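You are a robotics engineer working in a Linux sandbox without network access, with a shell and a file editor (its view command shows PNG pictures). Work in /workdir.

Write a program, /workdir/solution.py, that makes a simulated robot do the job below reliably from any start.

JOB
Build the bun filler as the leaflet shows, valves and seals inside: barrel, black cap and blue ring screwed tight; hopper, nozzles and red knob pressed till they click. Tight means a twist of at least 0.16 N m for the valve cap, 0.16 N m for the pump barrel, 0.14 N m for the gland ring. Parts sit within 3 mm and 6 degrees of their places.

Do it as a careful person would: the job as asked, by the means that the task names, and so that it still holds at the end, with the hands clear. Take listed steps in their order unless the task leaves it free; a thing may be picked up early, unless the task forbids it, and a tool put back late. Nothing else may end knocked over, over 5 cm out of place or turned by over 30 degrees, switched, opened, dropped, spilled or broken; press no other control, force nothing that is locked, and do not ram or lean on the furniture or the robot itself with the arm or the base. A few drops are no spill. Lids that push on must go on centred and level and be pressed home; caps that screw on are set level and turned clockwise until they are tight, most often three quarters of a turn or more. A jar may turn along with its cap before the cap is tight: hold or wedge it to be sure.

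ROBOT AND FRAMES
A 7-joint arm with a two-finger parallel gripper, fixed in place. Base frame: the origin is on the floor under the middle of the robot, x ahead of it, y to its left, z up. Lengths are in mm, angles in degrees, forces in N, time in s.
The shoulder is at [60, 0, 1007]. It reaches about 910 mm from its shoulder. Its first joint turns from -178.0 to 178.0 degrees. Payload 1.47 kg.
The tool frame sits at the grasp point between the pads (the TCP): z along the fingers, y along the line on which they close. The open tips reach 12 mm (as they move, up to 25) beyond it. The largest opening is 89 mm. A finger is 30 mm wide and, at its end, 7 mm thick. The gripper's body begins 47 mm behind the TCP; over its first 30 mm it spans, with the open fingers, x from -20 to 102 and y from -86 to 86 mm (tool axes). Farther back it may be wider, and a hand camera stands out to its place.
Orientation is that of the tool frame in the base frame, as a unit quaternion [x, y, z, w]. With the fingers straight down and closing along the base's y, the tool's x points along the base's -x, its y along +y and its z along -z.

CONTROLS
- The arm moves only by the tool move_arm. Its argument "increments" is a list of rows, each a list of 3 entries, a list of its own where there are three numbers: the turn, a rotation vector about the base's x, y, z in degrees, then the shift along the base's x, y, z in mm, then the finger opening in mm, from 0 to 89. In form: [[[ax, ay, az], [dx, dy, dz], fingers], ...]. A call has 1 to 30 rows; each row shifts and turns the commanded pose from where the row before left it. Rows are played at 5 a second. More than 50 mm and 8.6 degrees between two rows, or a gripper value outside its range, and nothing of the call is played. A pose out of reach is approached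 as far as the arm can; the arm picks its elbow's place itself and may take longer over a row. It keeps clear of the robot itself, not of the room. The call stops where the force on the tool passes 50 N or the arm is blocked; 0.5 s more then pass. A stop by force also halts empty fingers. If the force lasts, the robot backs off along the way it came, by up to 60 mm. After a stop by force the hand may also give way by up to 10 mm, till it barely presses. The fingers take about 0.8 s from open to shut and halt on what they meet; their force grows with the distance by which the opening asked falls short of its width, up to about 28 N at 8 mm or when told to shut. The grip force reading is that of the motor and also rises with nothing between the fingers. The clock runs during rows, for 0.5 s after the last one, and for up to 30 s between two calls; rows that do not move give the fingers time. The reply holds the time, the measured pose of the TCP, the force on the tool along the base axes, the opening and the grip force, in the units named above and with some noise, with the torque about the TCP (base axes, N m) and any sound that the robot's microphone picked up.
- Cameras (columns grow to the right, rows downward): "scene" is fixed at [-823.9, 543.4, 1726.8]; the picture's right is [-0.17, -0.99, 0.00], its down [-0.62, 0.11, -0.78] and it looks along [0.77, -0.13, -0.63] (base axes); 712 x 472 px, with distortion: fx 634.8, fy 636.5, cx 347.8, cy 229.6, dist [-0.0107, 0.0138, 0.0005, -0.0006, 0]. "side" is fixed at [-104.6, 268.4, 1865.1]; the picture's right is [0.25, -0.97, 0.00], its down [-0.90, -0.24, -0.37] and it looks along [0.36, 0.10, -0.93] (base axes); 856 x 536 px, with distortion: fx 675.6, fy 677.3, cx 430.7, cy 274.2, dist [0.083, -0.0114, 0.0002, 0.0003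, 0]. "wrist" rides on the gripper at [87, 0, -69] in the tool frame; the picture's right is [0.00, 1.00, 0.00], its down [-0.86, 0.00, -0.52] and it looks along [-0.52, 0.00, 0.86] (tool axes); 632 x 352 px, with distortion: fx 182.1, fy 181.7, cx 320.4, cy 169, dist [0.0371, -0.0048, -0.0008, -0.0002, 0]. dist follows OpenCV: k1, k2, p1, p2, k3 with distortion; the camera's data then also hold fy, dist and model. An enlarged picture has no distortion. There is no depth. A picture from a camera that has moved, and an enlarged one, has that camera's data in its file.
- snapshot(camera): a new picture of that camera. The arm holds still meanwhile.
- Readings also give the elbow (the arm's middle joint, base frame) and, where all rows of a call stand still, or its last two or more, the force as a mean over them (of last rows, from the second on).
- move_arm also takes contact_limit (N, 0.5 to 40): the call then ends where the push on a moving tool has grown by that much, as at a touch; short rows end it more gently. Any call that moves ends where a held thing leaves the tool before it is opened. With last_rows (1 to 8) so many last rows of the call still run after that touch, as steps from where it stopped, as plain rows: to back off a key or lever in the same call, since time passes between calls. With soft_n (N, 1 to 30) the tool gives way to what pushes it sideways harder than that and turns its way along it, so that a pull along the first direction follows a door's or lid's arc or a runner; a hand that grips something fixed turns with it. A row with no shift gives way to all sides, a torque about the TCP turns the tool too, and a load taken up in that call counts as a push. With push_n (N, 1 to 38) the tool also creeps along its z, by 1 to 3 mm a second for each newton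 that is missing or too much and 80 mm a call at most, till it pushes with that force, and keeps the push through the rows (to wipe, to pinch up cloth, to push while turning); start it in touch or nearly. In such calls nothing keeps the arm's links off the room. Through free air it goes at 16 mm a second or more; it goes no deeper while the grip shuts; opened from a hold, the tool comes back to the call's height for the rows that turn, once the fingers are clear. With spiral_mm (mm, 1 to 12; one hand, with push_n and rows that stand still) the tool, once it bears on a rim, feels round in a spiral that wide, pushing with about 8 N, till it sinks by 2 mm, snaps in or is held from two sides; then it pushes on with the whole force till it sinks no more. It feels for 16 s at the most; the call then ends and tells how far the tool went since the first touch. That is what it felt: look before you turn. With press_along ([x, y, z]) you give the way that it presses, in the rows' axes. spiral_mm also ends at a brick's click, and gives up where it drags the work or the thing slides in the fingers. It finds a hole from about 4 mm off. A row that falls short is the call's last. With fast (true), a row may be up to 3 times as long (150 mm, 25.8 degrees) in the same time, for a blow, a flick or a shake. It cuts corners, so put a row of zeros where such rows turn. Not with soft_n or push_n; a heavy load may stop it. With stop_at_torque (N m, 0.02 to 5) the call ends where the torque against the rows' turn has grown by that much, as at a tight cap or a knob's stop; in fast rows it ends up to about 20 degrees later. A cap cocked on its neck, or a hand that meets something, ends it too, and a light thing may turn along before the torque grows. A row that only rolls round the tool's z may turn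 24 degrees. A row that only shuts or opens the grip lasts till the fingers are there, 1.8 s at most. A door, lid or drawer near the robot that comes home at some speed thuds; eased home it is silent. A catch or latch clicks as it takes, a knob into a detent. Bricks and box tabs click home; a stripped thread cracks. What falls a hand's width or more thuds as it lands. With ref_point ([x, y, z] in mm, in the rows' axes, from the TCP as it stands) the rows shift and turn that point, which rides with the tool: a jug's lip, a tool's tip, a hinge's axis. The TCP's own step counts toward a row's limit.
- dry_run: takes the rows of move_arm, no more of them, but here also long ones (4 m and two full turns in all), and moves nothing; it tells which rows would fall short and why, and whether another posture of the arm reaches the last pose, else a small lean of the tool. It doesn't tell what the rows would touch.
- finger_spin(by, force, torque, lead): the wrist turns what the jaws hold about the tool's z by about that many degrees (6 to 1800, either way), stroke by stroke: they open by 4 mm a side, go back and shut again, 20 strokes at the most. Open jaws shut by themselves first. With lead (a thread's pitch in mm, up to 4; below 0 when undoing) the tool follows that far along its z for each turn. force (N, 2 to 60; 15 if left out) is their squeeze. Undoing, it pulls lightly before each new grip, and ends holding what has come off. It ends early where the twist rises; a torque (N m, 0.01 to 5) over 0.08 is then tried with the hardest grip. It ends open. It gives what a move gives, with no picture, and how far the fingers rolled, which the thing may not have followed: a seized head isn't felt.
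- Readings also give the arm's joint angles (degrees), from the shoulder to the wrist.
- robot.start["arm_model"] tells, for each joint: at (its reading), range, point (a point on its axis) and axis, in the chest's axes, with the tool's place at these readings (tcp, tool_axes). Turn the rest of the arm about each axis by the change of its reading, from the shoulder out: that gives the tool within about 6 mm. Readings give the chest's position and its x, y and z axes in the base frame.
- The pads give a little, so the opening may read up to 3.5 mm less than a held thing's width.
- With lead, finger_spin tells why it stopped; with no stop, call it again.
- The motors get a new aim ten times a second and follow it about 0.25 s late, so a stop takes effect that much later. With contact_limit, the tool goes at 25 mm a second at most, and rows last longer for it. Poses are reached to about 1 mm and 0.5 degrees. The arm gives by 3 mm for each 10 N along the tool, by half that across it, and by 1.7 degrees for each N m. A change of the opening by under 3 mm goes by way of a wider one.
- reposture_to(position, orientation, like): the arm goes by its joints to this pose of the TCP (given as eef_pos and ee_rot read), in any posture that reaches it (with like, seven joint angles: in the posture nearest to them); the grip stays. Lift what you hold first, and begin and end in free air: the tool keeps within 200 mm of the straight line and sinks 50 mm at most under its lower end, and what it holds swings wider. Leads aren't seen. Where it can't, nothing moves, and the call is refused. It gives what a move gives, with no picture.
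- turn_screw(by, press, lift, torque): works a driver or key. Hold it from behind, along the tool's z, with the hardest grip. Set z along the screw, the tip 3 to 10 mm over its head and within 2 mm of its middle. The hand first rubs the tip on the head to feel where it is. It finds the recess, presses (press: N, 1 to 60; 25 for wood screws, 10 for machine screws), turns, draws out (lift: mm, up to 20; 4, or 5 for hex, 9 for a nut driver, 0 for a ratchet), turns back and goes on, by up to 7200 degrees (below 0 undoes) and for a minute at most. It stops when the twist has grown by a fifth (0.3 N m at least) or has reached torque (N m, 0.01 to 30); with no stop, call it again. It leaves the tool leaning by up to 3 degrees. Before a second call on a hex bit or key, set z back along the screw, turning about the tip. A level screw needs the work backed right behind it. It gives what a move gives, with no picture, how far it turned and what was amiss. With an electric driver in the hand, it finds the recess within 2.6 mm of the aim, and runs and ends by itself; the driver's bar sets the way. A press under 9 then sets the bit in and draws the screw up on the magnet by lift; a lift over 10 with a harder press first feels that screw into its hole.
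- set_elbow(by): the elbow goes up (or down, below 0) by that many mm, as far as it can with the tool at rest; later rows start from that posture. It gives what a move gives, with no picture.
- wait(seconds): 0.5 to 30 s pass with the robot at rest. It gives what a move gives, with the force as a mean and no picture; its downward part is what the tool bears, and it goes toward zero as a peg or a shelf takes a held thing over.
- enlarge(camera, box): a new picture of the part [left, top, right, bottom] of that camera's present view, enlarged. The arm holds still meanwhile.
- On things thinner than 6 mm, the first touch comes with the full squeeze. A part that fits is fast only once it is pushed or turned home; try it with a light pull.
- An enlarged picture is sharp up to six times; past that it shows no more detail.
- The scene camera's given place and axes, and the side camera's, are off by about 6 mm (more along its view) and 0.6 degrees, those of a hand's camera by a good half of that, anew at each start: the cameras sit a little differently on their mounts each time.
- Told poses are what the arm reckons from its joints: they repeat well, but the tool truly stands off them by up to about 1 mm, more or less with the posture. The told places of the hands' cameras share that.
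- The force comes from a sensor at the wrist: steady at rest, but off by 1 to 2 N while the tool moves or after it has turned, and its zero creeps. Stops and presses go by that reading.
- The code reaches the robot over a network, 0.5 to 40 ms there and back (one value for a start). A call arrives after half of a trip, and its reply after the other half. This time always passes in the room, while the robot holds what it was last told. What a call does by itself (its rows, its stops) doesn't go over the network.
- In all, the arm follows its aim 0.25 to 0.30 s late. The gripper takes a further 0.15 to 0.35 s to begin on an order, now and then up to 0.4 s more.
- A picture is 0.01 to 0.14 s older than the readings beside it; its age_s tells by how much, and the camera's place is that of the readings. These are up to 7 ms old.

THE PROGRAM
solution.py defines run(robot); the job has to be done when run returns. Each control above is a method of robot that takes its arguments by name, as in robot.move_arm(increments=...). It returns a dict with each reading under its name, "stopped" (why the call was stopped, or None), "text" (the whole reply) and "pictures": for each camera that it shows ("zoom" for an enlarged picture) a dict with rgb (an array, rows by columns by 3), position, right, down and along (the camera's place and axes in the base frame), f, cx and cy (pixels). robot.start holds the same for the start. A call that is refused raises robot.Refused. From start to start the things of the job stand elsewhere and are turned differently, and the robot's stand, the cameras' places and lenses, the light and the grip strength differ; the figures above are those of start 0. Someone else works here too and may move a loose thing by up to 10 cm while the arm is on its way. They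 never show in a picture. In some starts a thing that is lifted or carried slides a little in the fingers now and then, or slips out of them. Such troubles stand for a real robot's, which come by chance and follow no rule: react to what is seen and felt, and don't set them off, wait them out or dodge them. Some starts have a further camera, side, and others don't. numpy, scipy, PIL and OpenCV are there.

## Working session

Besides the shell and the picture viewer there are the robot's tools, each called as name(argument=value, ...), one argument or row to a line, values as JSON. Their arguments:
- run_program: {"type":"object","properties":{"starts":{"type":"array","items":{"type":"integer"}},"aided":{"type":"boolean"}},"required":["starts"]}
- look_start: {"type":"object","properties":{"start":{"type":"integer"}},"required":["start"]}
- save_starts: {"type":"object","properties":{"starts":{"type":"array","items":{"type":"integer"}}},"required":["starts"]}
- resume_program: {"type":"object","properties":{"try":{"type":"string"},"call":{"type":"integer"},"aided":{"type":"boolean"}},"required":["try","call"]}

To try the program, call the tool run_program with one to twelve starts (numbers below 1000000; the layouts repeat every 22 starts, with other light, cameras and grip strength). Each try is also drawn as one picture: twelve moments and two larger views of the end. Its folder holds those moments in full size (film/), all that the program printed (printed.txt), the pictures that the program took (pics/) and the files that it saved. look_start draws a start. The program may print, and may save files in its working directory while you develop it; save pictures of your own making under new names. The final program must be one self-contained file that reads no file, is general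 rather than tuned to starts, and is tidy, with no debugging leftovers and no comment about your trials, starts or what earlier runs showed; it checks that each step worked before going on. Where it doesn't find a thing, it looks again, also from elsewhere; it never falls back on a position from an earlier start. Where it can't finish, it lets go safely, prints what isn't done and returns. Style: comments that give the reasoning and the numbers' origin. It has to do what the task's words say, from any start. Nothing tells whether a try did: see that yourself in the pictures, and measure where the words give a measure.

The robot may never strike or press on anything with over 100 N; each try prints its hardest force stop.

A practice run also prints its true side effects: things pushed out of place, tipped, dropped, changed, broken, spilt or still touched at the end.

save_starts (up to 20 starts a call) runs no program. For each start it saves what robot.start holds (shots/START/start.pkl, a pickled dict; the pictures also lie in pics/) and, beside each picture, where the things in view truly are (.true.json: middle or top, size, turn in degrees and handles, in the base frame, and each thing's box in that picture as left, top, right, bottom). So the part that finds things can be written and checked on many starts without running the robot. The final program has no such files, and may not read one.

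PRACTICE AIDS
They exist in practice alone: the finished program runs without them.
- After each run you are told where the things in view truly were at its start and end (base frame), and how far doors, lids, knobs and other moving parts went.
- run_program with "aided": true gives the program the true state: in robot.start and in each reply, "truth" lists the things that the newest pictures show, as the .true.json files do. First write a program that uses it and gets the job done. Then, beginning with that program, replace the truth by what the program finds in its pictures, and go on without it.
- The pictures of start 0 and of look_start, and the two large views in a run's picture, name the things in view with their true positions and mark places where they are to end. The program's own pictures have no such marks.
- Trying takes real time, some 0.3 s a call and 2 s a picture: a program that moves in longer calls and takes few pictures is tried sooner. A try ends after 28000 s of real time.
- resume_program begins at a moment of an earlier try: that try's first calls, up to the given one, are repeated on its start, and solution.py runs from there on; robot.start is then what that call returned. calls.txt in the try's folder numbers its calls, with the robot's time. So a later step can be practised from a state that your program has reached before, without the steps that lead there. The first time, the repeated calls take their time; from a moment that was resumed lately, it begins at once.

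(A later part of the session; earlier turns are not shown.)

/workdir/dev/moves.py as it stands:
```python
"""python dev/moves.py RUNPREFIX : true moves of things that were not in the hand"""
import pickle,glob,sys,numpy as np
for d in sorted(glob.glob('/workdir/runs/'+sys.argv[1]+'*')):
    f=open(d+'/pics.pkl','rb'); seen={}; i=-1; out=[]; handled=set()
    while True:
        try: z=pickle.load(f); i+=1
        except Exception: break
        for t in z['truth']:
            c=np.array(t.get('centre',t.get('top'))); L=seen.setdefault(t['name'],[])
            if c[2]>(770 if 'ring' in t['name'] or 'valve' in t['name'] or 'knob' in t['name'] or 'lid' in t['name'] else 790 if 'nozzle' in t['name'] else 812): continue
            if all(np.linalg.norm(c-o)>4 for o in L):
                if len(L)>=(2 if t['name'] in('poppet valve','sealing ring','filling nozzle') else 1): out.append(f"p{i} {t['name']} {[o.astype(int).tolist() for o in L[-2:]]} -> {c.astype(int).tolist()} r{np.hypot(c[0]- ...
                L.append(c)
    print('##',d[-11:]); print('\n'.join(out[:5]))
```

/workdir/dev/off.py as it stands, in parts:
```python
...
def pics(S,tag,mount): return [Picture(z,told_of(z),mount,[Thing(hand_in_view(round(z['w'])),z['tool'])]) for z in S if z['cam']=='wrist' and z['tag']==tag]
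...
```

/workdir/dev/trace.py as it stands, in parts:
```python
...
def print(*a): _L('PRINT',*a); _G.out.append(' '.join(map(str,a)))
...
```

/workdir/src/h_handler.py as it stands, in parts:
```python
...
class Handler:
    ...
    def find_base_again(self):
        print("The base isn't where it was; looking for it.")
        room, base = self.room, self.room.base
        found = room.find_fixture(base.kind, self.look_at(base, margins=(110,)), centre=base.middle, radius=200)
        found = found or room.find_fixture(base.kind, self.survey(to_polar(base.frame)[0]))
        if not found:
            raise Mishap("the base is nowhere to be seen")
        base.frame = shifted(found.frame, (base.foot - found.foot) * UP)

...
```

```bash
cd /workdir; ./S 020 14 | sed "s/isn't where it was; looking for it./gone/g; s/stopped in row [0-9]*: the held thing left the tool[^|]*/LEFT /g"; ./L 020_start80 120 355 | grep -E "find_parts|inspect valve|PRINT|!!" | cut -c1-170 | head -20;  ./L 020_start68 270 503 | grep -E "find_parts|inspect seal|PRINT|!!" | cut -c1-170 | head -20
```

```text
## 020_start67 done 13 952 calls 1431.2s END real 1912 cpu 213 rss 426
   156 The outlet valve stopped 20 mm short. | 384 !! heard: thud LEFT | 384 At the piston: the arm stopped on its way (LEFT | 399 At the piston: the piston has been moved. | 407 The piston gone | 433 slid [0.2,-0.3,8.2] | 436 slid [0.2,-0.3,8.3] | 621 aside p50 | 760 At the first nozzle: the arm stopped on its way (LEFT | 771 The nozzle gone | 785 aside p110 | 816 aside p-40
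## 020_start68 done 4 503 calls 581.5s END real 823 cpu 76 rss 400
   293 !! heard: thud LEFT | 293 At the barrel seal: the arm stopped on its way (LEFT | 304 The seal gone | 500 No seal is to be seen. | 503 Not done: barrel seal,barrel,piston,blue ring,red knob,hopper,lid,first nozzle,second nozzle.
## 020_start69 done 13 863 calls 1286.0s END real 1732 cpu 159 rss 341
   184 aside p30 | 269 At the hopper seal: the seal slipped out. | 310 At the hopper seal: the fingers didn't close on the seal. | 325 At the hopper seal: the seal slipped out.
## 020_start70 done 13 834 calls 1203.6s END real 1698 cpu 146 rss 344
   258 The hopper seal stopped 4 mm short. | 287 At the hopper seal: the hopper seal doesn't go in.
## 020_start78 done 13 893 calls 1342.0s END real 1927 cpu 177 rss 378
   116 The inlet valve stopped 4 mm short. | 348 aside p90 | 380 aside p60 | 657 aside p95
## 020_start80 done 1 355 calls 348.0s END real 534 cpu 68 rss 343
   94 !! heard: thud | 94 At the inlet valve: the valve slipped out. | 105 The valve gone | 352 No valve is to be seen. | 355 Not done: outlet valve,black cap,hopper seal,barrel seal,barrel,piston,blue ring,red knob,hopper,lid,first noz
## 020_start81 done 13 918 calls 1324.2s END real 1909 cpu 214 rss 388
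   622 !! heard: thud LEFT | 622 At the lid: the arm stopped on its way (LEFT | 633 The lid gone | 761 aside p110 | 788 aside p-40
## 020_start84 done 13 838 calls 1164.0s END real 1646 cpu 146 rss 353
   146 !! heard: thud LEFT | 146 At the outlet valve: the arm stopped on its way (LEFT | 157 The valve gone | 357 aside p3 | 371 slid [-1.1,0.2,22.0] | 639 slid [-6.4,1,-2.0] | 642 slid [-6.5,1,-2.0] | 798 slid [-0.7,-0.8,16.7] | 801 slid [-0.5,-1,16.6]
162   fit#20 inspect valve pics [44,46] score 0.69 moved [-0.5,-0.1,0.3] foot [426.4,496.6,778.5] tilt 0.2 ERR [-0.8,-1.0,1.2] true tilt 0
225  > find_parts ('valve',[]) cpu 1.4
289  > find_parts ('valve',[]) cpu 1.4
352  > find_parts ('valve',[]) cpu 1.4
352 PRINT No valve is to be seen.
355 PRINT Not done: outlet valve,black cap,hopper seal,barrel seal,barrel,piston,blue ring,red knob,hopper,lid,first nozzle,second nozzle.
273   fit#40 inspect seal pics [69,71] score 0.69 moved [0.1,0.4,-0.4] foot [254.6,380.7,795.7] tilt 1.0 ERR [-1.3,1.0,0.2] true tilt 0
281   fit#41 inspect seal pics [73,75] score 0.71 moved [0.2,0.2,0.7] foot [51.1,593.5,755.8] tilt 0.3 ERR [-0.9,0.9,1.3] true tilt 0
293 m 12 [303.8,451.5,923.7] F [-0.2,0.2,0.1] w 31.9 0.1 !! heard: thud stopped in row 12: the held thing left the tool; the commanded pose is now the measured one
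293 PRINT At the barrel seal: the arm stopped on its way (stopped in row 12: the held thing left the tool; the commanded pose is now the measured one).
304   fit#44 inspect seal pics [78,80] score 0.00 moved [6.6,-5.5,3.0] foot [310.3,446.5,780.3] tilt 6.9 ERR [54.5,66.6,-15.2] true tilt 0
304 PRINT The seal isn't where it was; looking for it.
310  > find_parts ('seal',[])
373  > find_parts ('seal',[]) cpu 1.4
437  > find_parts ('seal',[]) cpu 1.5
500  > find_parts ('seal',[]) cpu 1.6
500 PRINT No seal is to be seen.
503 PRINT Not done: barrel seal,barrel,piston,blue ring,red knob,hopper,lid,first nozzle,second nozzle.
```

```bash
cd /workdir && sed -n '1,/^def in_sight/p;/^class Search/,$p' src/d_vision.py | grep -v '^$'; for x in "67 384" "67 760" "68 293" "80 94" "81 622" "84 146" "69 269" "69 325"; do set -- $x; ./L 020_start$1 $(($2-7)) $2 | grep -E "^[0-9]+ m " | tail -4 | sed -E 's/ F \[[^]]*\]//; s/stopped in row ([0-9]+).*/row \1/; s/\.[0-9]([],])/\1/g' | tr '\n' '|'; echo; done
```

```text
# ----------------------------------------------------------------------------------------
# Seeing. Things are found, and their poses refined, by matching the edges of their known
# shapes to the edges in enlarged pictures of the hand camera.
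# ----------------------------------------------------------------------------------------
# The hand camera in the tool frame (columns: the picture's right, its down, the view).
CAMERA = pose((86.7, 0, -69.2), np.array([[0, 1, 0], [-0.8558, 0, -0.5174], [-0.5174, 0, 0.8558]]).T)
EDGE_STEP = 16.0  # a change of colour this large (of 255) over two pixels is half an edge
SHAPE_ERROR = 0.5  # how far the measured shapes may be from the real ones
DIRECTIONS = 8  # the search tells so many directions of edges apart
def strength(step):
    """How much a change of colour counts as an edge, 0 to 1; glints count no more than rims."""
    return step ** 2 / (step ** 2 + EDGE_STEP ** 2)
def has_colour(rgb, colour):
    """Loose colour classes. They only rule places out, so they allow for any cast of light."""
    r, g, b = np.moveaxis(rgb + np.float32(4), -1, 0)
    bright = np.maximum(np.maximum(r, g), b)
    blue = (b > 1.25 * g) & (b > 1.45 * r)
    red = (r > 1.85 * g) & (r > 1.7 * b)
    wood = (r > 1.45 * b) & (g > 1.15 * b) & (r > 1.08 * g) & ~red
    plain = ~(blue | red | wood)
    return {"blue": blue, "red": red, "wood": wood, "grey": ~wood, "steel": ~(blue | red),
            "pale": plain & (bright > 100), "dark": ~(blue | red) & (bright < 100)}[colour]
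def in_sight(points, eye, things):
class Search:
    """Looks for further things in pictures, leaving out what known things account for."""
    def __init__(self, pictures, known):
        self.pictures = pictures
        self.free = [picture.unexplained(known) for picture in pictures]
    def likely(self, kind, probes):
        """Which places for its probe have the kind's colour, and an edge near, in most views."""
        votes, views = np.zeros((2, len(probes)))
        near = kind.girth if kind in PARTS else 20
        for picture, free in zip(self.pictures, self.free):
            pixels, depths = picture.project(probes)
            seen = np.flatnonzero(picture.inside(pixels))
            u, v = (pixels[seen] // 2).astype(int).T
            blank = np.uint8(picture.edge_maps(3).max(0) * free < 110)
            way = 2 * cv2.distanceTransform(blank, cv2.DIST_L2, 3)[v, u] * depths[seen] / picture.focal
            views[seen] += free[v, u]
            votes[seen] += free[v, u] * (way < near) * picture.shows(kind.colour, probes[seen])
        return votes > 0.6 * views
    def scores(self, kind, rests, spots, grid):
        """How well the edges match for each rest at each of some spots close to one another."""
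        total, weight = np.zeros((2, len(spots), len(rests)))
        centre = spots.mean(0)
        for picture, free in zip(self.pictures, self.free):
            if not picture.covers(centre, kind.radius + 40):
                continue
            points, tangents = [], []
            for rest in rests:
                view = unit(apply(inverse(rest), picture.eye - centre) - kind.middle)
                p, t = sketch(kind, tuple(np.round(view * (8 if kind in PARTS else 3)) + 0.01))
                points.append(apply(rest, p))
                tangents.append(t @ rest[:3, :3].T)
            points, tangents = np.array(points), np.array(tangents)
            along = picture.project(centre + points + tangents)[0] - picture.project(centre + points)[0]
            layer = np.round(np.arctan2(-along[..., 0], along[..., 1]) / np.pi * DIRECTIONS) % DIRECTIONS
            matrix = picture.projection()
            u, v, depth = (np.float32(points @ row[:3]) + np.float32(spots @ row[:3] + row[3])[:, None, None]
                           for row in matrix * [[0.5], [0.5], [1]])
            depth = np.maximum(depth, 1)
            rows, columns = free.shape
            index = (np.clip(v / depth + 0.5, 0, rows - 1).astype(np.int32) * columns
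                     + np.clip(u / depth + 0.5, 0, columns - 1).astype(np.int32))
            counted = free.take(index)
            edges = picture.edge_maps(3 if grid < 4 else 8).take(index + np.int32(layer) * free.size)
            total += (edges * counted).mean(2, np.float32) / 255
            weight += counted.mean(2, np.float32)
        # A glimpse at a picture's border must not outdo a thing that is seen whole, twice.
        return total / (weight + 0.4)
    def guesses(self, kind, tilt, height, spots, grid, count):
        """The best matches of a kind, tilted so and turned any way, over spots a grid apart."""
        # Between two yaws no edge moves by more than two spots. Upright, a round part has one.
        lever = norm(kind.skin - kind.probe, axis=1).max()
        lever *= np.sin(np.radians(tilt)) if kind in PARTS else 1
        yaws = np.linspace(0, 360, int(np.pi * lever / grid) + 1, endpoint=False)
        rests = [resting(kind, tilt, height, yaw) for yaw in yaws]
        spots = spots[self.likely(kind, spots + apply(rests[0], kind.probe))]
        best, turned = np.zeros(len(spots)), np.zeros(len(spots), int)
        # Within a cell 20 spots wide a thing shows the camera the same edges.
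        cells = np.floor(spots[:, :2] / (20 * grid)) @ [1000, 1]
        for cell in np.unique(cells):
            scores = self.scores(kind, rests, spots[cells == cell], grid)
            best[cells == cell], turned[cells == cell] = scores.max(1), scores.argmax(1)
        guesses = []
        while len(guesses) < count and best.any():
            k = best.argmax()
            guesses.append(Thing(kind, shifted(rests[turned[k]], spots[k]), best[k]))
            best[norm(spots - spots[k], axis=1) < kind.radius] = 0
        return guesses
380 m 1 [638,283,866] w 28.4 0.0|381 m 2 [638,282,866] w 12.0 27.5|382 m 6 cont=10 [638,283,892] w 12.0 27.6|384 m 12 [351,434,1027] w 0.0 21.2 !! heard: thud row 12|
756 m 1 [519,274,798] w 27.6 0.1|757 m 2 [519,274,797] w 12.5 27.6|758 m 6 cont=10 [519,274,823] w 12.5 27.8|760 m 11 [503,309,1013] w 0.0 22.8 !! row 7|
289 m 1 [50,593,779] w 50.4 0.1|290 m 2 [50,593,780] w 34.3 10.0|291 m 6 cont=10 [51,593,805] w 34.3 9.6|293 m 12 [303,451,923] w 31.9 0.1 !! heard: thud row 12|
90 m 12 cont=6 [456,187,789] w 28.1 0.2|91 m 2 [456,187,789] w 11.9 23.8|92 m 6 cont=10 [456,188,815] w 11.9 24.0|94 m 12 [426,497,948] w 0.0 19.4 !! heard: thud|
618 m 12 cont=6 [193,602,792] w 42.0 0.0|619 m 2 [193,602,792] w 26.1 28.1|620 m 6 cont=10 [193,602,817] w 26.1 27.8|622 m 10 [342,498,1001] w 13.3 0.1 !! heard: thud row 10|
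142 m 12 cont=6 [663,70,798] w 27.6 0.0|143 m 2 [663,70,798] w 12.0 28.1|144 m 6 cont=10 [663,70,824] w 12.0 27.8|146 m 12 [546,352,949] w 0.0 22.5 !! heard: thud row 12|
266 m 1 [163,617,782] w 50.5 0.0|267 m 1 [162,617,782] w 50.5 0.0|268 m 2 [162,618,784] w 33.5 4.0|269 m 6 cont=10 [162,617,787] w 31.6 0.1 !! row 3|
321 m 20 cont=6 [138,615,824] w 50.5 0.0|323 m 12 cont=6 [151,618,780] w 50.5 0.1|324 m 2 [151,619,782] w 32.9 3.3|325 m 6 cont=10 [153,618,787] w 31.6 0.1 !! row 4|
```

```bash
cd /workdir && python - <<'E'
import glob,re,numpy as np
R={}
for d in sorted(glob.glob('runs/01[69]*')+glob.glob('runs/020*')):
    last=None
    for l in open(d+'/log.txt'):
        m=re.search(r'fit#\d+ take (.*) pics.*foot (\[.*?\]) tilt ([\d.]+) ERR (\[.*?\])',l)
        if m and float(m[3])<3: last=(m[1],eval(m[2]),eval(m[4]))
        m=re.search(r'> check_hold in hand (\[.*?\])',l)
        if m and last:
            v=eval(m[1]); z=last[1][2]; g=min((740,748,755),key=lambda a:abs(a-z))
            if abs(v[2])<4: R.setdefault(last[0],[]).append((z-g,v[2]))
            last=None
for k,v in R.items():
    v=np.array(v); print(k,len(v),'est-prior %.1f+-%.1f  inhand %.1f+-%.1f  if prior %.1f+-%.1f  half %.1f+-%.1f'%(v[:,0].mean(),v[:,0].std(),v[:,1].mean(),v[:,1].std(),(v[:,1]-v[:,0]).mean(),(v[:,1]-v[:,0]).std(),(v[:,1]-v[:,0]/2).mean(),(v[:,1]-v[:,0]/2).std()))
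E
./L 020_start69 255 345 | grep -E "seal pics|> to_seat" | cut -c1-170; python dev/moves.py 020 2>/dev/null | cut -c1-200 | head -24
```

```text
valve 46 est-prior 0.3+-0.9  inhand 0.0+-0.5  if prior -0.3+-0.9  half -0.1+-0.6
black cap 22 est-prior 0.5+-0.9  inhand 0.1+-0.5  if prior -0.5+-0.8  half -0.2+-0.4
seal 40 est-prior 0.1+-0.8  inhand -0.5+-0.6  if prior -0.6+-0.9  half -0.5+-0.6
barrel 20 est-prior -1.0+-0.8  inhand -0.0+-0.6  if prior 1.0+-1.0  half 0.5+-0.7
piston 19 est-prior 0.4+-0.8  inhand 0.1+-0.4  if prior -0.3+-0.8  half -0.1+-0.5
blue ring 17 est-prior 0.5+-0.8  inhand -0.2+-0.4  if prior -0.6+-0.9  half -0.4+-0.6
red knob 13 est-prior -0.2+-0.7  inhand 0.5+-0.6  if prior 0.7+-0.9  half 0.6+-0.7
hopper 15 est-prior 0.3+-0.8  inhand 0.5+-1.3  if prior 0.3+-1.6  half 0.4+-1.4
lid 16 est-prior 10.3+-35.7  inhand 0.0+-0.4  if prior -10.3+-35.6  half -5.1+-17.7
nozzle 54 est-prior 1.6+-5.3  inhand 0.1+-0.6  if prior -1.6+-5.4  half -0.7+-2.8
259   fit#38 inspect seal pics [67,69] score 0.67 moved [0.0,0.1,0.2] foot [163.6,619.8,755.7] tilt 0.4 ERR [0.5,0.1,1.2] true tilt 0
259  > to_seat p6 g[-2.5,0.0,26.2] c1.8 take [81.0,626.0,782.0,-0.0,0.0,-6.0] o51 c0.1 put [61.0,726.0,839.0,0.0,0.0,-6.0] o51 c0.2 cpu 1.4
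263   fit#39 take seal pics [71] score 0.65 moved [-0.1,0.2,0.0] foot [163.5,620.0,755.7] tilt 0.4 ERR [0.4,0.3,1.2] true tilt 0
280   fit#40 inspect seal pics [72,74] score 0.50 moved [-0.5,1.1,6.0] foot [162.7,620.2,754.0] tilt 9.1 ERR [0.2,-0.4,-0.5] true tilt 0
280   fit#41 inspect seal pics [72,74] score 0.67 moved [-2.4,1.4,3.5] foot [161.8,620.6,756.0] tilt 0.4 ERR [-0.3,-0.1,1.5] true tilt 0
280  > to_seat p6 g[-2.5,0.0,26.2] c1.8 take [81.0,627.0,782.0,-0.0,0.0,-6.0] o51 c0.1 put [61.0,726.0,839.0,0.0,0.0,-6.0] o51 c0.2 cpu 1.5
284   fit#42 take seal pics [76] score 0.67 moved [0.2,-0.0,0.0] foot [162.0,620.6,756.0] tilt 0.3 ERR [-0.1,-0.1,1.5] true tilt 0
301   fit#43 inspect seal pics [77,79] score 0.46 moved [0.3,1.5,5.0] foot [162.7,620.4,753.1] tilt 15.1 ERR [0.8,-0.2,-1.5] true tilt 0
301   fit#44 inspect seal pics [77,79] score 0.65 moved [-2.1,2.0,3.4] foot [160.8,621.0,755.9] tilt 0.6 ERR [-0.3,0.3,1.4] true tilt 0
301  > to_seat p6 g[-2.5,0.0,26.2] c1.8 take [81.0,627.0,782.0,0.0,-0.0,-5.0] o51 c0.2 put [61.0,726.0,839.0,0.0,0.0,-6.0] o51 c0.2 cpu 1.4
305   fit#45 take seal pics [81] score 0.65 moved [0.1,-0.2,0.0] foot [160.9,620.8,755.9] tilt 0.6 ERR [-0.2,0.1,1.4] true tilt 0
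318   fit#46 inspect seal pics [82,84] score 0.64 moved [-2.7,0.4,-0.7] foot [159.3,621.6,755.4] tilt 22.8 ERR [0.1,0.5,1.6] true tilt 23
318  > to_seat p6 g[-2.5,0.0,26.2] c1.8 take [82.0,626.0,780.0,117.0,-15.0,-8.0] o51 c0.8 put [61.0,726.0,839.0,0.0,0.0,-6.0] o51 c0.2 cpu 2.4
322   fit#47 take seal pics [86] score 0.65 moved [-0.2,-0.3,0.0] foot [159.1,621.3,755.4] tilt 22.8 ERR [-0.1,0.2,1.7] true tilt 23
336   fit#48 inspect seal pics [87,89] score 0.52 moved [-1.7,-1.1,6.3] foot [158.7,620.0,754.4] tilt 18.0 ERR [0.8,-0.1,0.8] true tilt 23
336   fit#49 inspect seal pics [87,89] score 0.65 moved [-3.4,-1.1,2.8] foot [158.6,620.1,755.4] tilt 22.6 ERR [0.5,-0.1,1.7] true tilt 23
336  > to_seat p6 g[-2.5,0.0,26.2] c1.8 take [82.0,624.0,781.0,124.0,-14.0,-9.0] o51 c0.8 put [61.0,726.0,839.0,0.0,0.0,-6.0] o51 c0.2 cpu 2.3
340   fit#50 take seal pics [91] score 0.67 moved [-0.6,-0.3,-0.0] foot [158.0,619.8,755.4] tilt 22.6 ERR [-0.2,-0.4,1.7] true tilt 23
## 020_start67
p156 custard hopper [[221, 835, 795]] -> [500, 440, 795] r622 tilt 0
p185 filling nozzle [[703, 271, 785], [517, 273, 785]] -> [567, 285, 755] r582 tilt 96
p196 filling nozzle [[517, 273, 785], [567, 285, 755]] -> [524, 259, 790] r531 tilt 97
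p197 filling nozzle [[567, 285, 755], [524, 259, 790]] -> [524, 259, 755] r531 tilt 96
p203 filling nozzle [[524, 259, 790], [524, 259, 755]] -> [520, 279, 785] r538 tilt 0
## 020_start68
p78 sealing ring [[51, 593, 758], [104, 532, 758]] -> [204, 549, 762] r568 tilt 0
## 020_start69
p55 valve cap [[685, 453, 759]] -> [541, 400, 763] r626 tilt 0
p82 sealing ring [[107, 676, 758], [164, 620, 758]] -> [159, 621, 757] r629 tilt 23
## 020_start70

## 020_start78
p91 pump barrel [[581, 440, 760]] -> [541, 419, 796] r638 tilt 93
p92 pump barrel [[581, 440, 760], [541, 419, 796]] -> [541, 419, 760] r638 tilt 93
p98 pump barrel [[541, 419, 796], [541, 419, 760]] -> [541, 421, 785] r639 tilt 0
p152 custard hopper [[58, 774, 780]] -> [376, 583, 780] r663 tilt 63
## 020_start80

## 020_start81
p150 hopper lid [[193, 601, 764]] -> [232, 587, 764] r612 tilt 0
p194 filling nozzle [[589, 111, 785], [672, 60, 747]] -> [525, 260, 788] r533 tilt 96
p195 filling nozzle [[672, 60, 747], [525, 260, 788]] -> [525, 258, 755] r532 tilt 96
```

```bash
cd /workdir && wc -l src/*.py && cat src/d_vision.py
```

```text
  204 src/a_head.py
  133 src/b_shapes.py
  230 src/c_arm.py
  332 src/d_vision.py
  139 src/e_room.py
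  186 src/f_plan.py
   25 src/g_steps.py
  405 src/h_handler.py
  214 src/i_build.py
 1868 total


# ----------------------------------------------------------------------------------------
# Seeing. Things are found, and their poses refined, by matching the edges of their known
# shapes to the edges in enlarged pictures of the hand camera.
# ----------------------------------------------------------------------------------------

# The hand camera in the tool frame (columns: the picture's right, its down, the view).
CAMERA = pose((86.7, 0, -69.2), np.array([[0, 1, 0], [-0.8558, 0, -0.5174], [-0.5174, 0, 0.8558]]).T)
EDGE_STEP = 16.0  # a change of colour this large (of 255) over two pixels is half an edge
SHAPE_ERROR = 0.5  # how far the measured shapes may be from the real ones
DIRECTIONS = 8  # the search tells so many directions of edges apart


def strength(step):
    """How much a change of colour counts as an edge, 0 to 1; glints count no more than rims."""
    return step ** 2 / (step ** 2 + EDGE_STEP ** 2)


def has_colour(rgb, colour):
    """Loose colour classes. They only rule places out, so they allow for any cast of light."""
    r, g, b = np.moveaxis(rgb + np.float32(4), -1, 0)
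    bright = np.maximum(np.maximum(r, g), b)
    blue = (b > 1.25 * g) & (b > 1.45 * r)
    red = (r > 1.85 * g) & (r > 1.7 * b)
    wood = (r > 1.45 * b) & (g > 1.15 * b) & (r > 1.08 * g) & ~red
    plain = ~(blue | red | wood)
    return {"blue": blue, "red": red, "wood": wood, "grey": ~wood, "steel": ~(blue | red),
            "pale": plain & (bright > 100), "dark": ~(blue | red) & (bright < 100)}[colour]


def in_sight(points, eye, things):
    """Which points the things don't hide from the eye."""
    seen, rays = np.ones(len(points), bool), unit(points - eye)
    for thing in things:
        way, back = thing.middle - eye, inverse(thing.frame)
        near = seen & (way @ way - (rays @ way) ** 2 < thing.kind.radius ** 2)
        if near.any():
            seen[near] = ~hidden_by(thing.kind.solids, apply(back, points[near]), apply(back, eye))
    return seen


class Picture:
    """An enlarged picture of the hand camera.

    told is the camera's pose as the robot tells it. mount is shared by all pictures: by how
    much the camera sits off that (shift, turn) and its focal length is off (per cent).
    screens are the hand and what it held, as they stood then.
    """

    def __init__(self, data, told, mount, screens):
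        self.told, self.mount, self.screens = told, mount, screens
        self.focal = data["f"]
        self.centre = np.array([data["cx"], data["cy"]]) - 0.5  # told from the first pixel's corner
        self.rgb = cv2.GaussianBlur(np.asarray(data["rgb"], np.uint8), (0, 0), 0.8)
        self.size = np.array(self.rgb.shape[1::-1])
        self.edges = {}

    def camera(self, mount=None):
        mount = self.mount if mount is None else mount
        return self.told @ pose(mount[:3], turn(mount[3:6]))

    @property
    def eye(self):
        return apply(self.told, self.mount[:3])

    def projection(self, mount=None):
        """The 3 x 4 matrix that takes a point to its pixel times its depth, and its depth."""
        mount = self.mount if mount is None else mount
        focal = self.focal * (1 + mount[6] / 100)
        lens = np.array([[focal, 0, self.centre[0]], [0, focal, self.centre[1]], [0, 0, 1]])
        return lens @ inverse(self.camera(mount))[:3]

    def project(self, points, mount=None):
        """Pixels and depths of points."""
        q = apply(self.projection(mount), points)
        depth = np.maximum(q[..., 2], 1e-3)
        return q[..., :2] / depth[..., None], depth

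    def inside(self, pixels, border=0):
        return ((pixels >= border) & (pixels <= self.size - 1 - border)).all(-1)

    def covers(self, point, radius):
        """Whether any of a ball is in the picture."""
        pixel, depth = self.project(point)
        return depth > 20 and self.inside(pixel, -radius * self.focal / depth)

    def sees(self, points, others=(), border=0):
        """Which points are in the picture and hidden by neither the hand nor the other things."""
        seen = self.inside(self.project(points)[0], border)
        seen[seen] = in_sight(points[seen], self.eye, self.screens + list(others))
        return seen

    def shows(self, colour, points):
        pixels = np.clip(self.project(points)[0], 0, self.size - 1).round().astype(int)
        return has_colour(self.rgb[pixels[:, 1], pixels[:, 0]], colour)

    def outline(self, thing, gap):
        """A thing's visible edges, about gap pixels apart: own points, pixels and directions."""
        spacing = max(gap * norm(thing.middle - self.eye) / self.focal, thing.kind.radius / 60)
        points, tangents = visible_lines(thing.kind.solids, apply(inverse(thing.frame), self.eye), spacing)
        pixels = self.project(apply(thing.frame, points))[0]
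        ahead = self.project(apply(thing.frame, points + 0.1 * tangents))[0]
        return points, pixels, unit(ahead - pixels)

    def edge_maps(self, reach):
        """For each direction, at half size: the best such edge within reach pixels, 0 to 255."""
        if reach not in self.edges:
            gx, gy = (cv2.Sobel(self.rgb, cv2.CV_32F, *way, scale=0.25) for way in ((1, 0), (0, 1)))
            xx, xy, yy = (gx * gx).sum(2), (gx * gy).sum(2), (gy * gy).sum(2)
            step, across = np.sqrt(xx + yy), np.arctan2(2 * xy, xx - yy) / 2
            # Only the crest of an edge counts, or a glint would pass for a wide band of edges.
            v, u = np.indices(step.shape, np.float32)
            beside = [cv2.remap(step, u + k * np.cos(across), v + k * np.sin(across), cv2.INTER_LINEAR)
                      for k in (-1, 1)]
            crest = 255 * strength(step) * (step >= np.maximum(*beside))
            maps = []
            for k in range(DIRECTIONS):
                layer = crest * np.maximum(np.cos(2 * (across - k * np.pi / DIRECTIONS)), 0) ** 2
                # An edge counts the less the farther off it is, and half at the full reach.
                for distance in range(1, reach + 1):
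                    layer = np.maximum(layer, cv2.dilate(layer, None) * 0.5 ** ((2 * distance - 1) / reach ** 2))
                maps.append(layer[::2, ::2].astype(np.uint8))
            self.edges[reach] = np.array(maps)
        return self.edges[reach]

    def unexplained(self, known):
        """At half size: where the picture shows neither the hand nor edges of known things."""
        free = np.ones(self.rgb[::2, ::2].shape[:2], np.uint8)
        for thing in self.screens + list(known):
            for solid in thing.kind.solids:
                pixels, depths = self.project(apply(thing.frame, solid.lines(UP, 2)[0]))
                pixels = np.int32(np.round(pixels[depths > 10] / 2))
                # Parts may stand on the base's blocks, on the boards and in their holders.
                if thing.kind.support and (isinstance(solid, Box) or thing.kind.height < 20):
                    free[tuple(pixels[self.inside(2 * pixels)].T[::-1])] = 0
                elif len(pixels):
                    cv2.fillConvexPoly(free, cv2.convexHull(pixels), 0)
        free = cv2.erode(free, None)
        free[[0, -1]] = free[:, [0, -1]] = 0  # all that is outside is looked up here
        return free


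class EdgeMatch:
    """The picture's edges that lie near a thing's expected edges: within a few times blur (mm)."""

    def __init__(self, picture, thing, others, blur):
        self.picture = picture
        self.blur = max(blur * picture.focal / picture.project(thing.middle)[1], 1.2)  # in pixels
        points, pixels, along = picture.outline(thing, 5)
        seen = picture.sees(apply(thing.frame, points), others, 3)
        self.share = seen.mean() if len(seen) else 0.0
        self.points, self.pixels, along = points[seen], pixels[seen], along[seen]
        self.across = along[:, ::-1] * [1, -1]
        if not seen.any():
            return
        reach = int(2.5 * self.blur) + 4
        offsets = np.arange(-reach, reach + 1.0)
        grid = self.pixels[:, None] + offsets[:, None] * self.across[:, None]
        colours = np.mean([cv2.remap(picture.rgb, (grid + k * along[:, None]).astype(np.float32), None,
                                     cv2.INTER_LINEAR, borderMode=cv2.BORDER_REPLICATE)
                           for k in (-1.5, 0, 1.5)], 0)
        steps = norm(colours[:, 2:] - colours[:, :-2], axis=2)
        before, here, after = steps[:, :-2], steps[:, 1:-1], steps[:, 2:]
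        peak = (here > before) & (here >= after)
        # A parabola through three samples puts each peak between the pixels.
        bend = np.minimum(before - 2 * here + after, -1e-6)
        self.places = offsets[2:-2] + np.where(peak, 0.5 * (before - after) / bend, 0)
        self.strengths = np.where(peak, strength(here), 0)

    def travel(self, frame, mount=None):
        """How far each expected edge has moved across itself with the thing at this pose."""
        pixels = self.picture.project(apply(frame, self.points), mount)[0]
        return ((pixels - self.pixels) * self.across).sum(1)

    def pair(self, travel=0):
        """For each expected edge: the way to the best edge near it, and how good that one is."""
        ways = self.places - np.reshape(travel, (-1, 1))
        worth = self.strengths * np.exp(-0.5 * (ways / self.blur) ** 2)
        best = np.arange(len(ways)), worth.argmax(1)
        return ways[best], worth[best]


def match_edges(thing, pictures, others, blur):
    matches = [EdgeMatch(picture, thing, others, blur) for picture in pictures
               if picture.covers(thing.middle, thing.kind.radius)]
    return [match for match in matches if len(match.points) >= 12]


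def likeness(thing, pictures, others=()):
    """Which share of a thing's edges the pictures show; less if a blue or red one isn't so."""
    others = [other for other in others if other is not thing]
    total = weight = 0.0
    for match in match_edges(thing, pictures, others, SHAPE_ERROR):
        score = match.pair()[1].mean()
        if thing.kind.colour in ("blue", "red"):
            skin = apply(thing.frame, thing.kind.skin[::5])
            skin = skin[match.picture.sees(skin, others)]
            # Glints, shade and the rim's mixed pixels take up to half of it.
            score *= min(1, 2 * match.picture.shows(thing.kind.colour, skin).sum() / max(len(skin), 1))
        total, weight = total + match.share * score, weight + match.share
    return total / (weight + 0.03)


def fit(thing, pictures, slack, others=(), blur=4.0, mount_slack=None):
    """Moves a thing until its edges lie on those in the pictures, and returns it as a new Thing.

    slack has one row for each way in which the thing is free: a shift and a turn about its
    middle (six numbers), of the size by which it is likely to be off. blur: from how far (mm)
    edges pull at first; it halves from round to round. With mount_slack the camera's mount is
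    fitted too.
    """
    others = [other for other in others if other is not thing]
    slack = np.array(slack, float)
    mount, first_mount = pictures[0].mount, pictures[0].mount.copy()
    x = np.zeros(len(slack) + (0 if mount_slack is None else len(mount)))

    def state(x):
        motion = x[:len(slack)] @ slack
        frame = shifted(turned_about(thing.middle, turn(motion[3:])) @ thing.frame, motion[:3])
        return frame, first_mount + (0 if mount_slack is None else x[len(slack):] * mount_slack)

    for blur in np.geomspace(blur, SHAPE_ERROR, int(np.log2(blur / SHAPE_ERROR)) + 2):
        matches = match_edges(Thing(thing.kind, state(x)[0]), pictures, others, blur)
        for _ in range(5):
            states = [state(x)] + [state(x + 1e-3 * e) for e in np.eye(len(x))]
            normal, right = np.eye(len(x)), -x
            for match in matches:
                travel, *nudged = (match.travel(*s) for s in states)
                slope = (np.array(nudged) - travel) / 1e-3
                ways, worth = match.pair(travel)
                # Neighbouring samples err alike, so about four of them make one measurement.
                weighted = slope * worth / (4 * match.blur ** 2)
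                normal, right = normal + weighted @ slope.T, right + weighted @ ways
            x = x + np.linalg.solve(normal, right)
        mount[:] = state(x)[1]
    result = Thing(thing.kind, state(x)[0])
    result.score = likeness(result, pictures, others)
    return result


def freedom(shift=(0, 0, 0), rotation=(0, 0, 0), axes=np.eye(3)):
    """The slack for fit: likely errors along and about three axes (columns); 0 holds it fixed."""
    rows = np.kron(np.eye(2), axes.T) * np.append(shift, rotation)[:, None]
    return rows[rows.any(1)]


@lru_cache(maxsize=4096)
def sketch(kind, view):
    """A fixed number of points, and tangents, of the edges seen from a rough direction."""
    points, tangents = visible_lines(kind.solids, kind.middle + 350 * unit(view), kind.radius / 12)
    chosen = np.linspace(0, len(points) - 1, 64 if kind in PARTS else 160).round().astype(int)
    return points[chosen], tangents[chosen]


def resting(kind, tilt, height, yaw):
    """A pose on a level support at z = 0, with the kind's probe over the origin."""
    rotation = turn(yaw * UP) @ turn([-tilt, 0, 0])
    return pose(np.append(-(rotation @ kind.probe)[:2], height), rotation)


class Search:
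    """Looks for further things in pictures, leaving out what known things account for."""

    def __init__(self, pictures, known):
        self.pictures = pictures
        self.free = [picture.unexplained(known) for picture in pictures]

    def likely(self, kind, probes):
        """Which places for its probe have the kind's colour, and an edge near, in most views."""
        votes, views = np.zeros((2, len(probes)))
        near = kind.girth if kind in PARTS else 20
        for picture, free in zip(self.pictures, self.free):
            pixels, depths = picture.project(probes)
            seen = np.flatnonzero(picture.inside(pixels))
            u, v = (pixels[seen] // 2).astype(int).T
            blank = np.uint8(picture.edge_maps(3).max(0) * free < 110)
            way = 2 * cv2.distanceTransform(blank, cv2.DIST_L2, 3)[v, u] * depths[seen] / picture.focal
            views[seen] += free[v, u]
            votes[seen] += free[v, u] * (way < near) * picture.shows(kind.colour, probes[seen])
        return votes > 0.6 * views

    def scores(self, kind, rests, spots, grid):
        """How well the edges match for each rest at each of some spots close to one another."""
        total, weight = np.zeros((2, len(spots), len(rests)))
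        centre = spots.mean(0)
        for picture, free in zip(self.pictures, self.free):
            if not picture.covers(centre, kind.radius + 40):
                continue
            points, tangents = [], []
            for rest in rests:
                view = unit(apply(inverse(rest), picture.eye - centre) - kind.middle)
                p, t = sketch(kind, tuple(np.round(view * (8 if kind in PARTS else 3)) + 0.01))
                points.append(apply(rest, p))
                tangents.append(t @ rest[:3, :3].T)
            points, tangents = np.array(points), np.array(tangents)
            along = picture.project(centre + points + tangents)[0] - picture.project(centre + points)[0]
            layer = np.round(np.arctan2(-along[..., 0], along[..., 1]) / np.pi * DIRECTIONS) % DIRECTIONS
            matrix = picture.projection()
            u, v, depth = (np.float32(points @ row[:3]) + np.float32(spots @ row[:3] + row[3])[:, None, None]
                           for row in matrix * [[0.5], [0.5], [1]])
            depth = np.maximum(depth, 1)
            rows, columns = free.shape
            index = (np.clip(v / depth + 0.5, 0, rows - 1).astype(np.int32) * columns
                     + np.clip(u / depth + 0.5, 0, columns - 1).astype(np.int32))
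            counted = free.take(index)
            edges = picture.edge_maps(3 if grid < 4 else 8).take(index + np.int32(layer) * free.size)
            total += (edges * counted).mean(2, np.float32) / 255
            weight += counted.mean(2, np.float32)
        # A glimpse at a picture's border must not outdo a thing that is seen whole, twice.
        return total / (weight + 0.4)

    def guesses(self, kind, tilt, height, spots, grid, count):
        """The best matches of a kind, tilted so and turned any way, over spots a grid apart."""
        # Between two yaws no edge moves by more than two spots. Upright, a round part has one.
        lever = norm(kind.skin - kind.probe, axis=1).max()
        lever *= np.sin(np.radians(tilt)) if kind in PARTS else 1
        yaws = np.linspace(0, 360, int(np.pi * lever / grid) + 1, endpoint=False)
        rests = [resting(kind, tilt, height, yaw) for yaw in yaws]
        spots = spots[self.likely(kind, spots + apply(rests[0], kind.probe))]
        best, turned = np.zeros(len(spots)), np.zeros(len(spots), int)
        # Within a cell 20 spots wide a thing shows the camera the same edges.
        cells = np.floor(spots[:, :2] / (20 * grid)) @ [1000, 1]
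        for cell in np.unique(cells):
            scores = self.scores(kind, rests, spots[cells == cell], grid)
            best[cells == cell], turned[cells == cell] = scores.max(1), scores.argmax(1)
        guesses = []
        while len(guesses) < count and best.any():
            k = best.argmax()
            guesses.append(Thing(kind, shifted(rests[turned[k]], spots[k]), best[k]))
            best[norm(spots - spots[k], axis=1) < kind.radius] = 0
        return guesses
```

```bash
cd /workdir && cat src/e_room.py
```

```text
# ----------------------------------------------------------------------------------------
# What is known of the room.
# ----------------------------------------------------------------------------------------

# Things show 55 to 85 % of their edges; clutter that happens to fit stays under 50 %.
CONVINCING = 0.52


class Room:
    """Where the things are, as last seen."""

    def __init__(self):
        self.table = None  # points that span the table top
        self.base = None  # with all that has been mounted on it
        self.furniture = []  # the boards and the leaflet
        self.loose = []

    @property
    def things(self):
        return ([self.base] if self.base else []) + self.furniture + self.loose

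    def others(self, *left_out):
        return [thing for thing in self.things if thing not in left_out]

    def find_table(self, pictures):
        """The table is the largest patch, at its height, that all views show as wood."""
        steps = np.arange(-1100, 1100, 10)
        points = np.stack(np.meshgrid(steps, steps, TABLE), -1).reshape(-1, 3)
        votes, views = np.zeros((2, len(points)))
        for picture in pictures:
            seen = picture.inside(picture.project(points)[0])
            views[seen] += 1
            votes[seen] += picture.shows("wood", points[seen])
        wood = np.uint8(votes > 0.6 * views).reshape(len(steps), -1)
        # Things on the table cut its wood into pieces; widened by 50 mm they join up.
        count, patches = cv2.connectedComponents(cv2.dilate(wood, np.ones((11, 11))))
        if count < 2:
            raise Mishap("no table is in view")
        largest = np.bincount(patches[wood > 0]).argmax()
        self.table = points[(patches == largest).ravel()]

    def ground(self, points):
        """The height of the level surface under each point: the table, a board or the base."""
        heights = np.full(len(points), TABLE)
        for thing in self.things:
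            if thing.kind.support:
                own = apply(inverse(thing.frame), points)[:, :2]
                for box in (solid for solid in thing.kind.solids if isinstance(solid, Box)):
                    over = ((own > box.low[:2]) & (own < box.high[:2])).all(1)
                    heights[over] = np.maximum(heights[over], TABLE + box.high[2])
        return heights

    def bed(self, part):
        """If a part lies about flat, takes its tilt and height from the ground, which is surer."""
        if part.kind.lying:
            flat = Thing(part.kind, resting(part.kind, *part.kind.lying, azimuth_of(part.axis) - 90))
            flat.frame = shifted(flat.frame, [*(part.middle - flat.middle)[:2], *self.ground(part.middle[None])])
            if angle_between(flat.axis, part.axis) < 3 and norm(flat.middle - part.middle) < 3:
                part.frame = flat.frame

    def spots(self, grid, centre=SHOULDER, radius=1000):
        """A grid of places round a centre where something could stand."""
        steps = np.arange(-radius, radius, grid)
        spots = np.stack(np.meshgrid(centre[0] + steps, centre[1] + steps, TABLE), -1).reshape(-1, 3)
        spots = spots[norm((spots - centre)[:, :2], axis=1) < radius]
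        spots = spots[within_hull(self.table, spots)]
        spots[:, 2] = self.ground(spots)
        return spots

    def free_spots(self, part):
        """A few roomy, level places well within reach where a part can be set down."""
        spots = self.spots(20)
        reach = norm((spots - SHOULDER)[:, :2], axis=1)
        # Between the things that stand on the table there is sure to be table.
        feet = np.vstack([apply(thing.frame, thing.kind.skin) for thing in self.furniture + [self.base]])
        spots = spots[(reach > 440) & (reach < 670) & within_hull(feet[feet[:, 2] < TABLE + 10], spots, -25)]
        footprint = (part.kind.girth if part.kind is LID else 22) + 8
        for azimuth in range(0, 360, 45):
            spots = spots[self.ground(spots + footprint * level(azimuth)) == spots[:, 2]]
        standing = np.vstack([apply(thing.frame, thing.kind.skin) for thing in self.others(part)])
        room = cKDTree(standing[standing[:, 2] > TABLE + BOARD + 2, :2]).query(spots[:, :2])[0]
        spots, room = spots[room > part.kind.girth + 20], room[room > part.kind.girth + 20]
        chosen = []
        for spot in spots[np.argsort(norm(spots - part.middle, axis=1) / 15 - np.minimum(room, 100))]:
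            if len(chosen) < 5 and all(norm(spot - other) > 80 for other in chosen):
                chosen.append(spot)
        return chosen

    def find_fixture(self, kind, pictures, **where):
        """The base, a board or the leaflet, with how well it matches as its score; or None."""
        guesses = Search(pictures, [thing for thing in self.things if thing.kind is not kind]).guesses(
            kind, *(kind.lying or (0, 0)), self.spots(10, **where) * [1, 1, 0] + TABLE * UP, 10, 1)
        if not guesses or guesses[0].score < 0.45:
            return None
        return fit(guesses[0], pictures, freedom((8, 8, 0), (0, 0, 4)), blur=8)

    def find_parts(self, kind, count, pictures, ghosts=(), **where):
        """Up to so many more parts of a kind, the likeliest first; ghosts are known not to be any."""
        # A doubtful find of another kind must not hide this one.
        sure = [thing for thing in self.things
                if thing not in self.loose or thing.kind is kind or thing.score > CONVINCING]
        search, found = Search(pictures, sure), []
        # Parts stand, lean with one side on a board's edge, lie, or stand on their heads.
        # The later ways cost much more time, and are tried only while a part is missing.
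        lean = np.degrees(np.arctan(BOARD / (1.2 * kind.girth)))
        standing = [(0, 0)] + [(0, SEAL_REST)] * (kind is SEAL)
        standing += [(lean, BOARD / 1.2)] * bool(kind.height < 2 * kind.girth)
        fallen = [kind.lying] * bool(kind.lying) + [(180, kind.height)] * (kind is not SEAL)
        for ways in [standing, fallen] if kind.colour == "steel" else [standing + fallen]:
            for tilt, height in ways:
                grid = 8 if kind.radius > 60 and 45 < tilt < 135 else 3
                for guess in search.guesses(kind, tilt, height, self.spots(grid, **where), grid, count + 2):
                    if guess.score > 0.3 and all(norm(guess.middle - ghost.middle) > 10 for ghost in ghosts):
                        slack = freedom((grid, grid, grid), (10, 10, 0), guess.frame[:3, :3])
                        found.append(fit(guess, pictures, slack, sure, blur=grid + 1))
                        found[-1].score = (found[-1].score + guess.score) / 2
            best = []
            for thing in sorted(found, key=lambda thing: -thing.score):
                if all(norm(thing.middle - other.middle) > 1.5 * kind.radius for other in best):
                    best.append(thing)
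            if sum(thing.score > CONVINCING for thing in best) >= count:
                break
        return best[:count]

    def clearance(self, points, left_out=(), enough=30.0):
        """How near the points come to the table and the things, up to enough."""
        least = min(points[:, 2].min() - TABLE, enough)
        extent = Box(points.min(0), points.max(0))
        for thing in self.others(*left_out):
            if extent.distance(thing.middle[None])[0] > thing.kind.radius + least:
                continue
            own = apply(inverse(thing.frame), points)
            bounds, reach = thing.kind.bounds, max(least, 0)
            own = own[((own > bounds.low - reach) & (own < bounds.high + reach)).all(1)]
            for solid in thing.kind.solids if len(own) else ():
                least = min(least, solid.distance(own).min())
        return least
```

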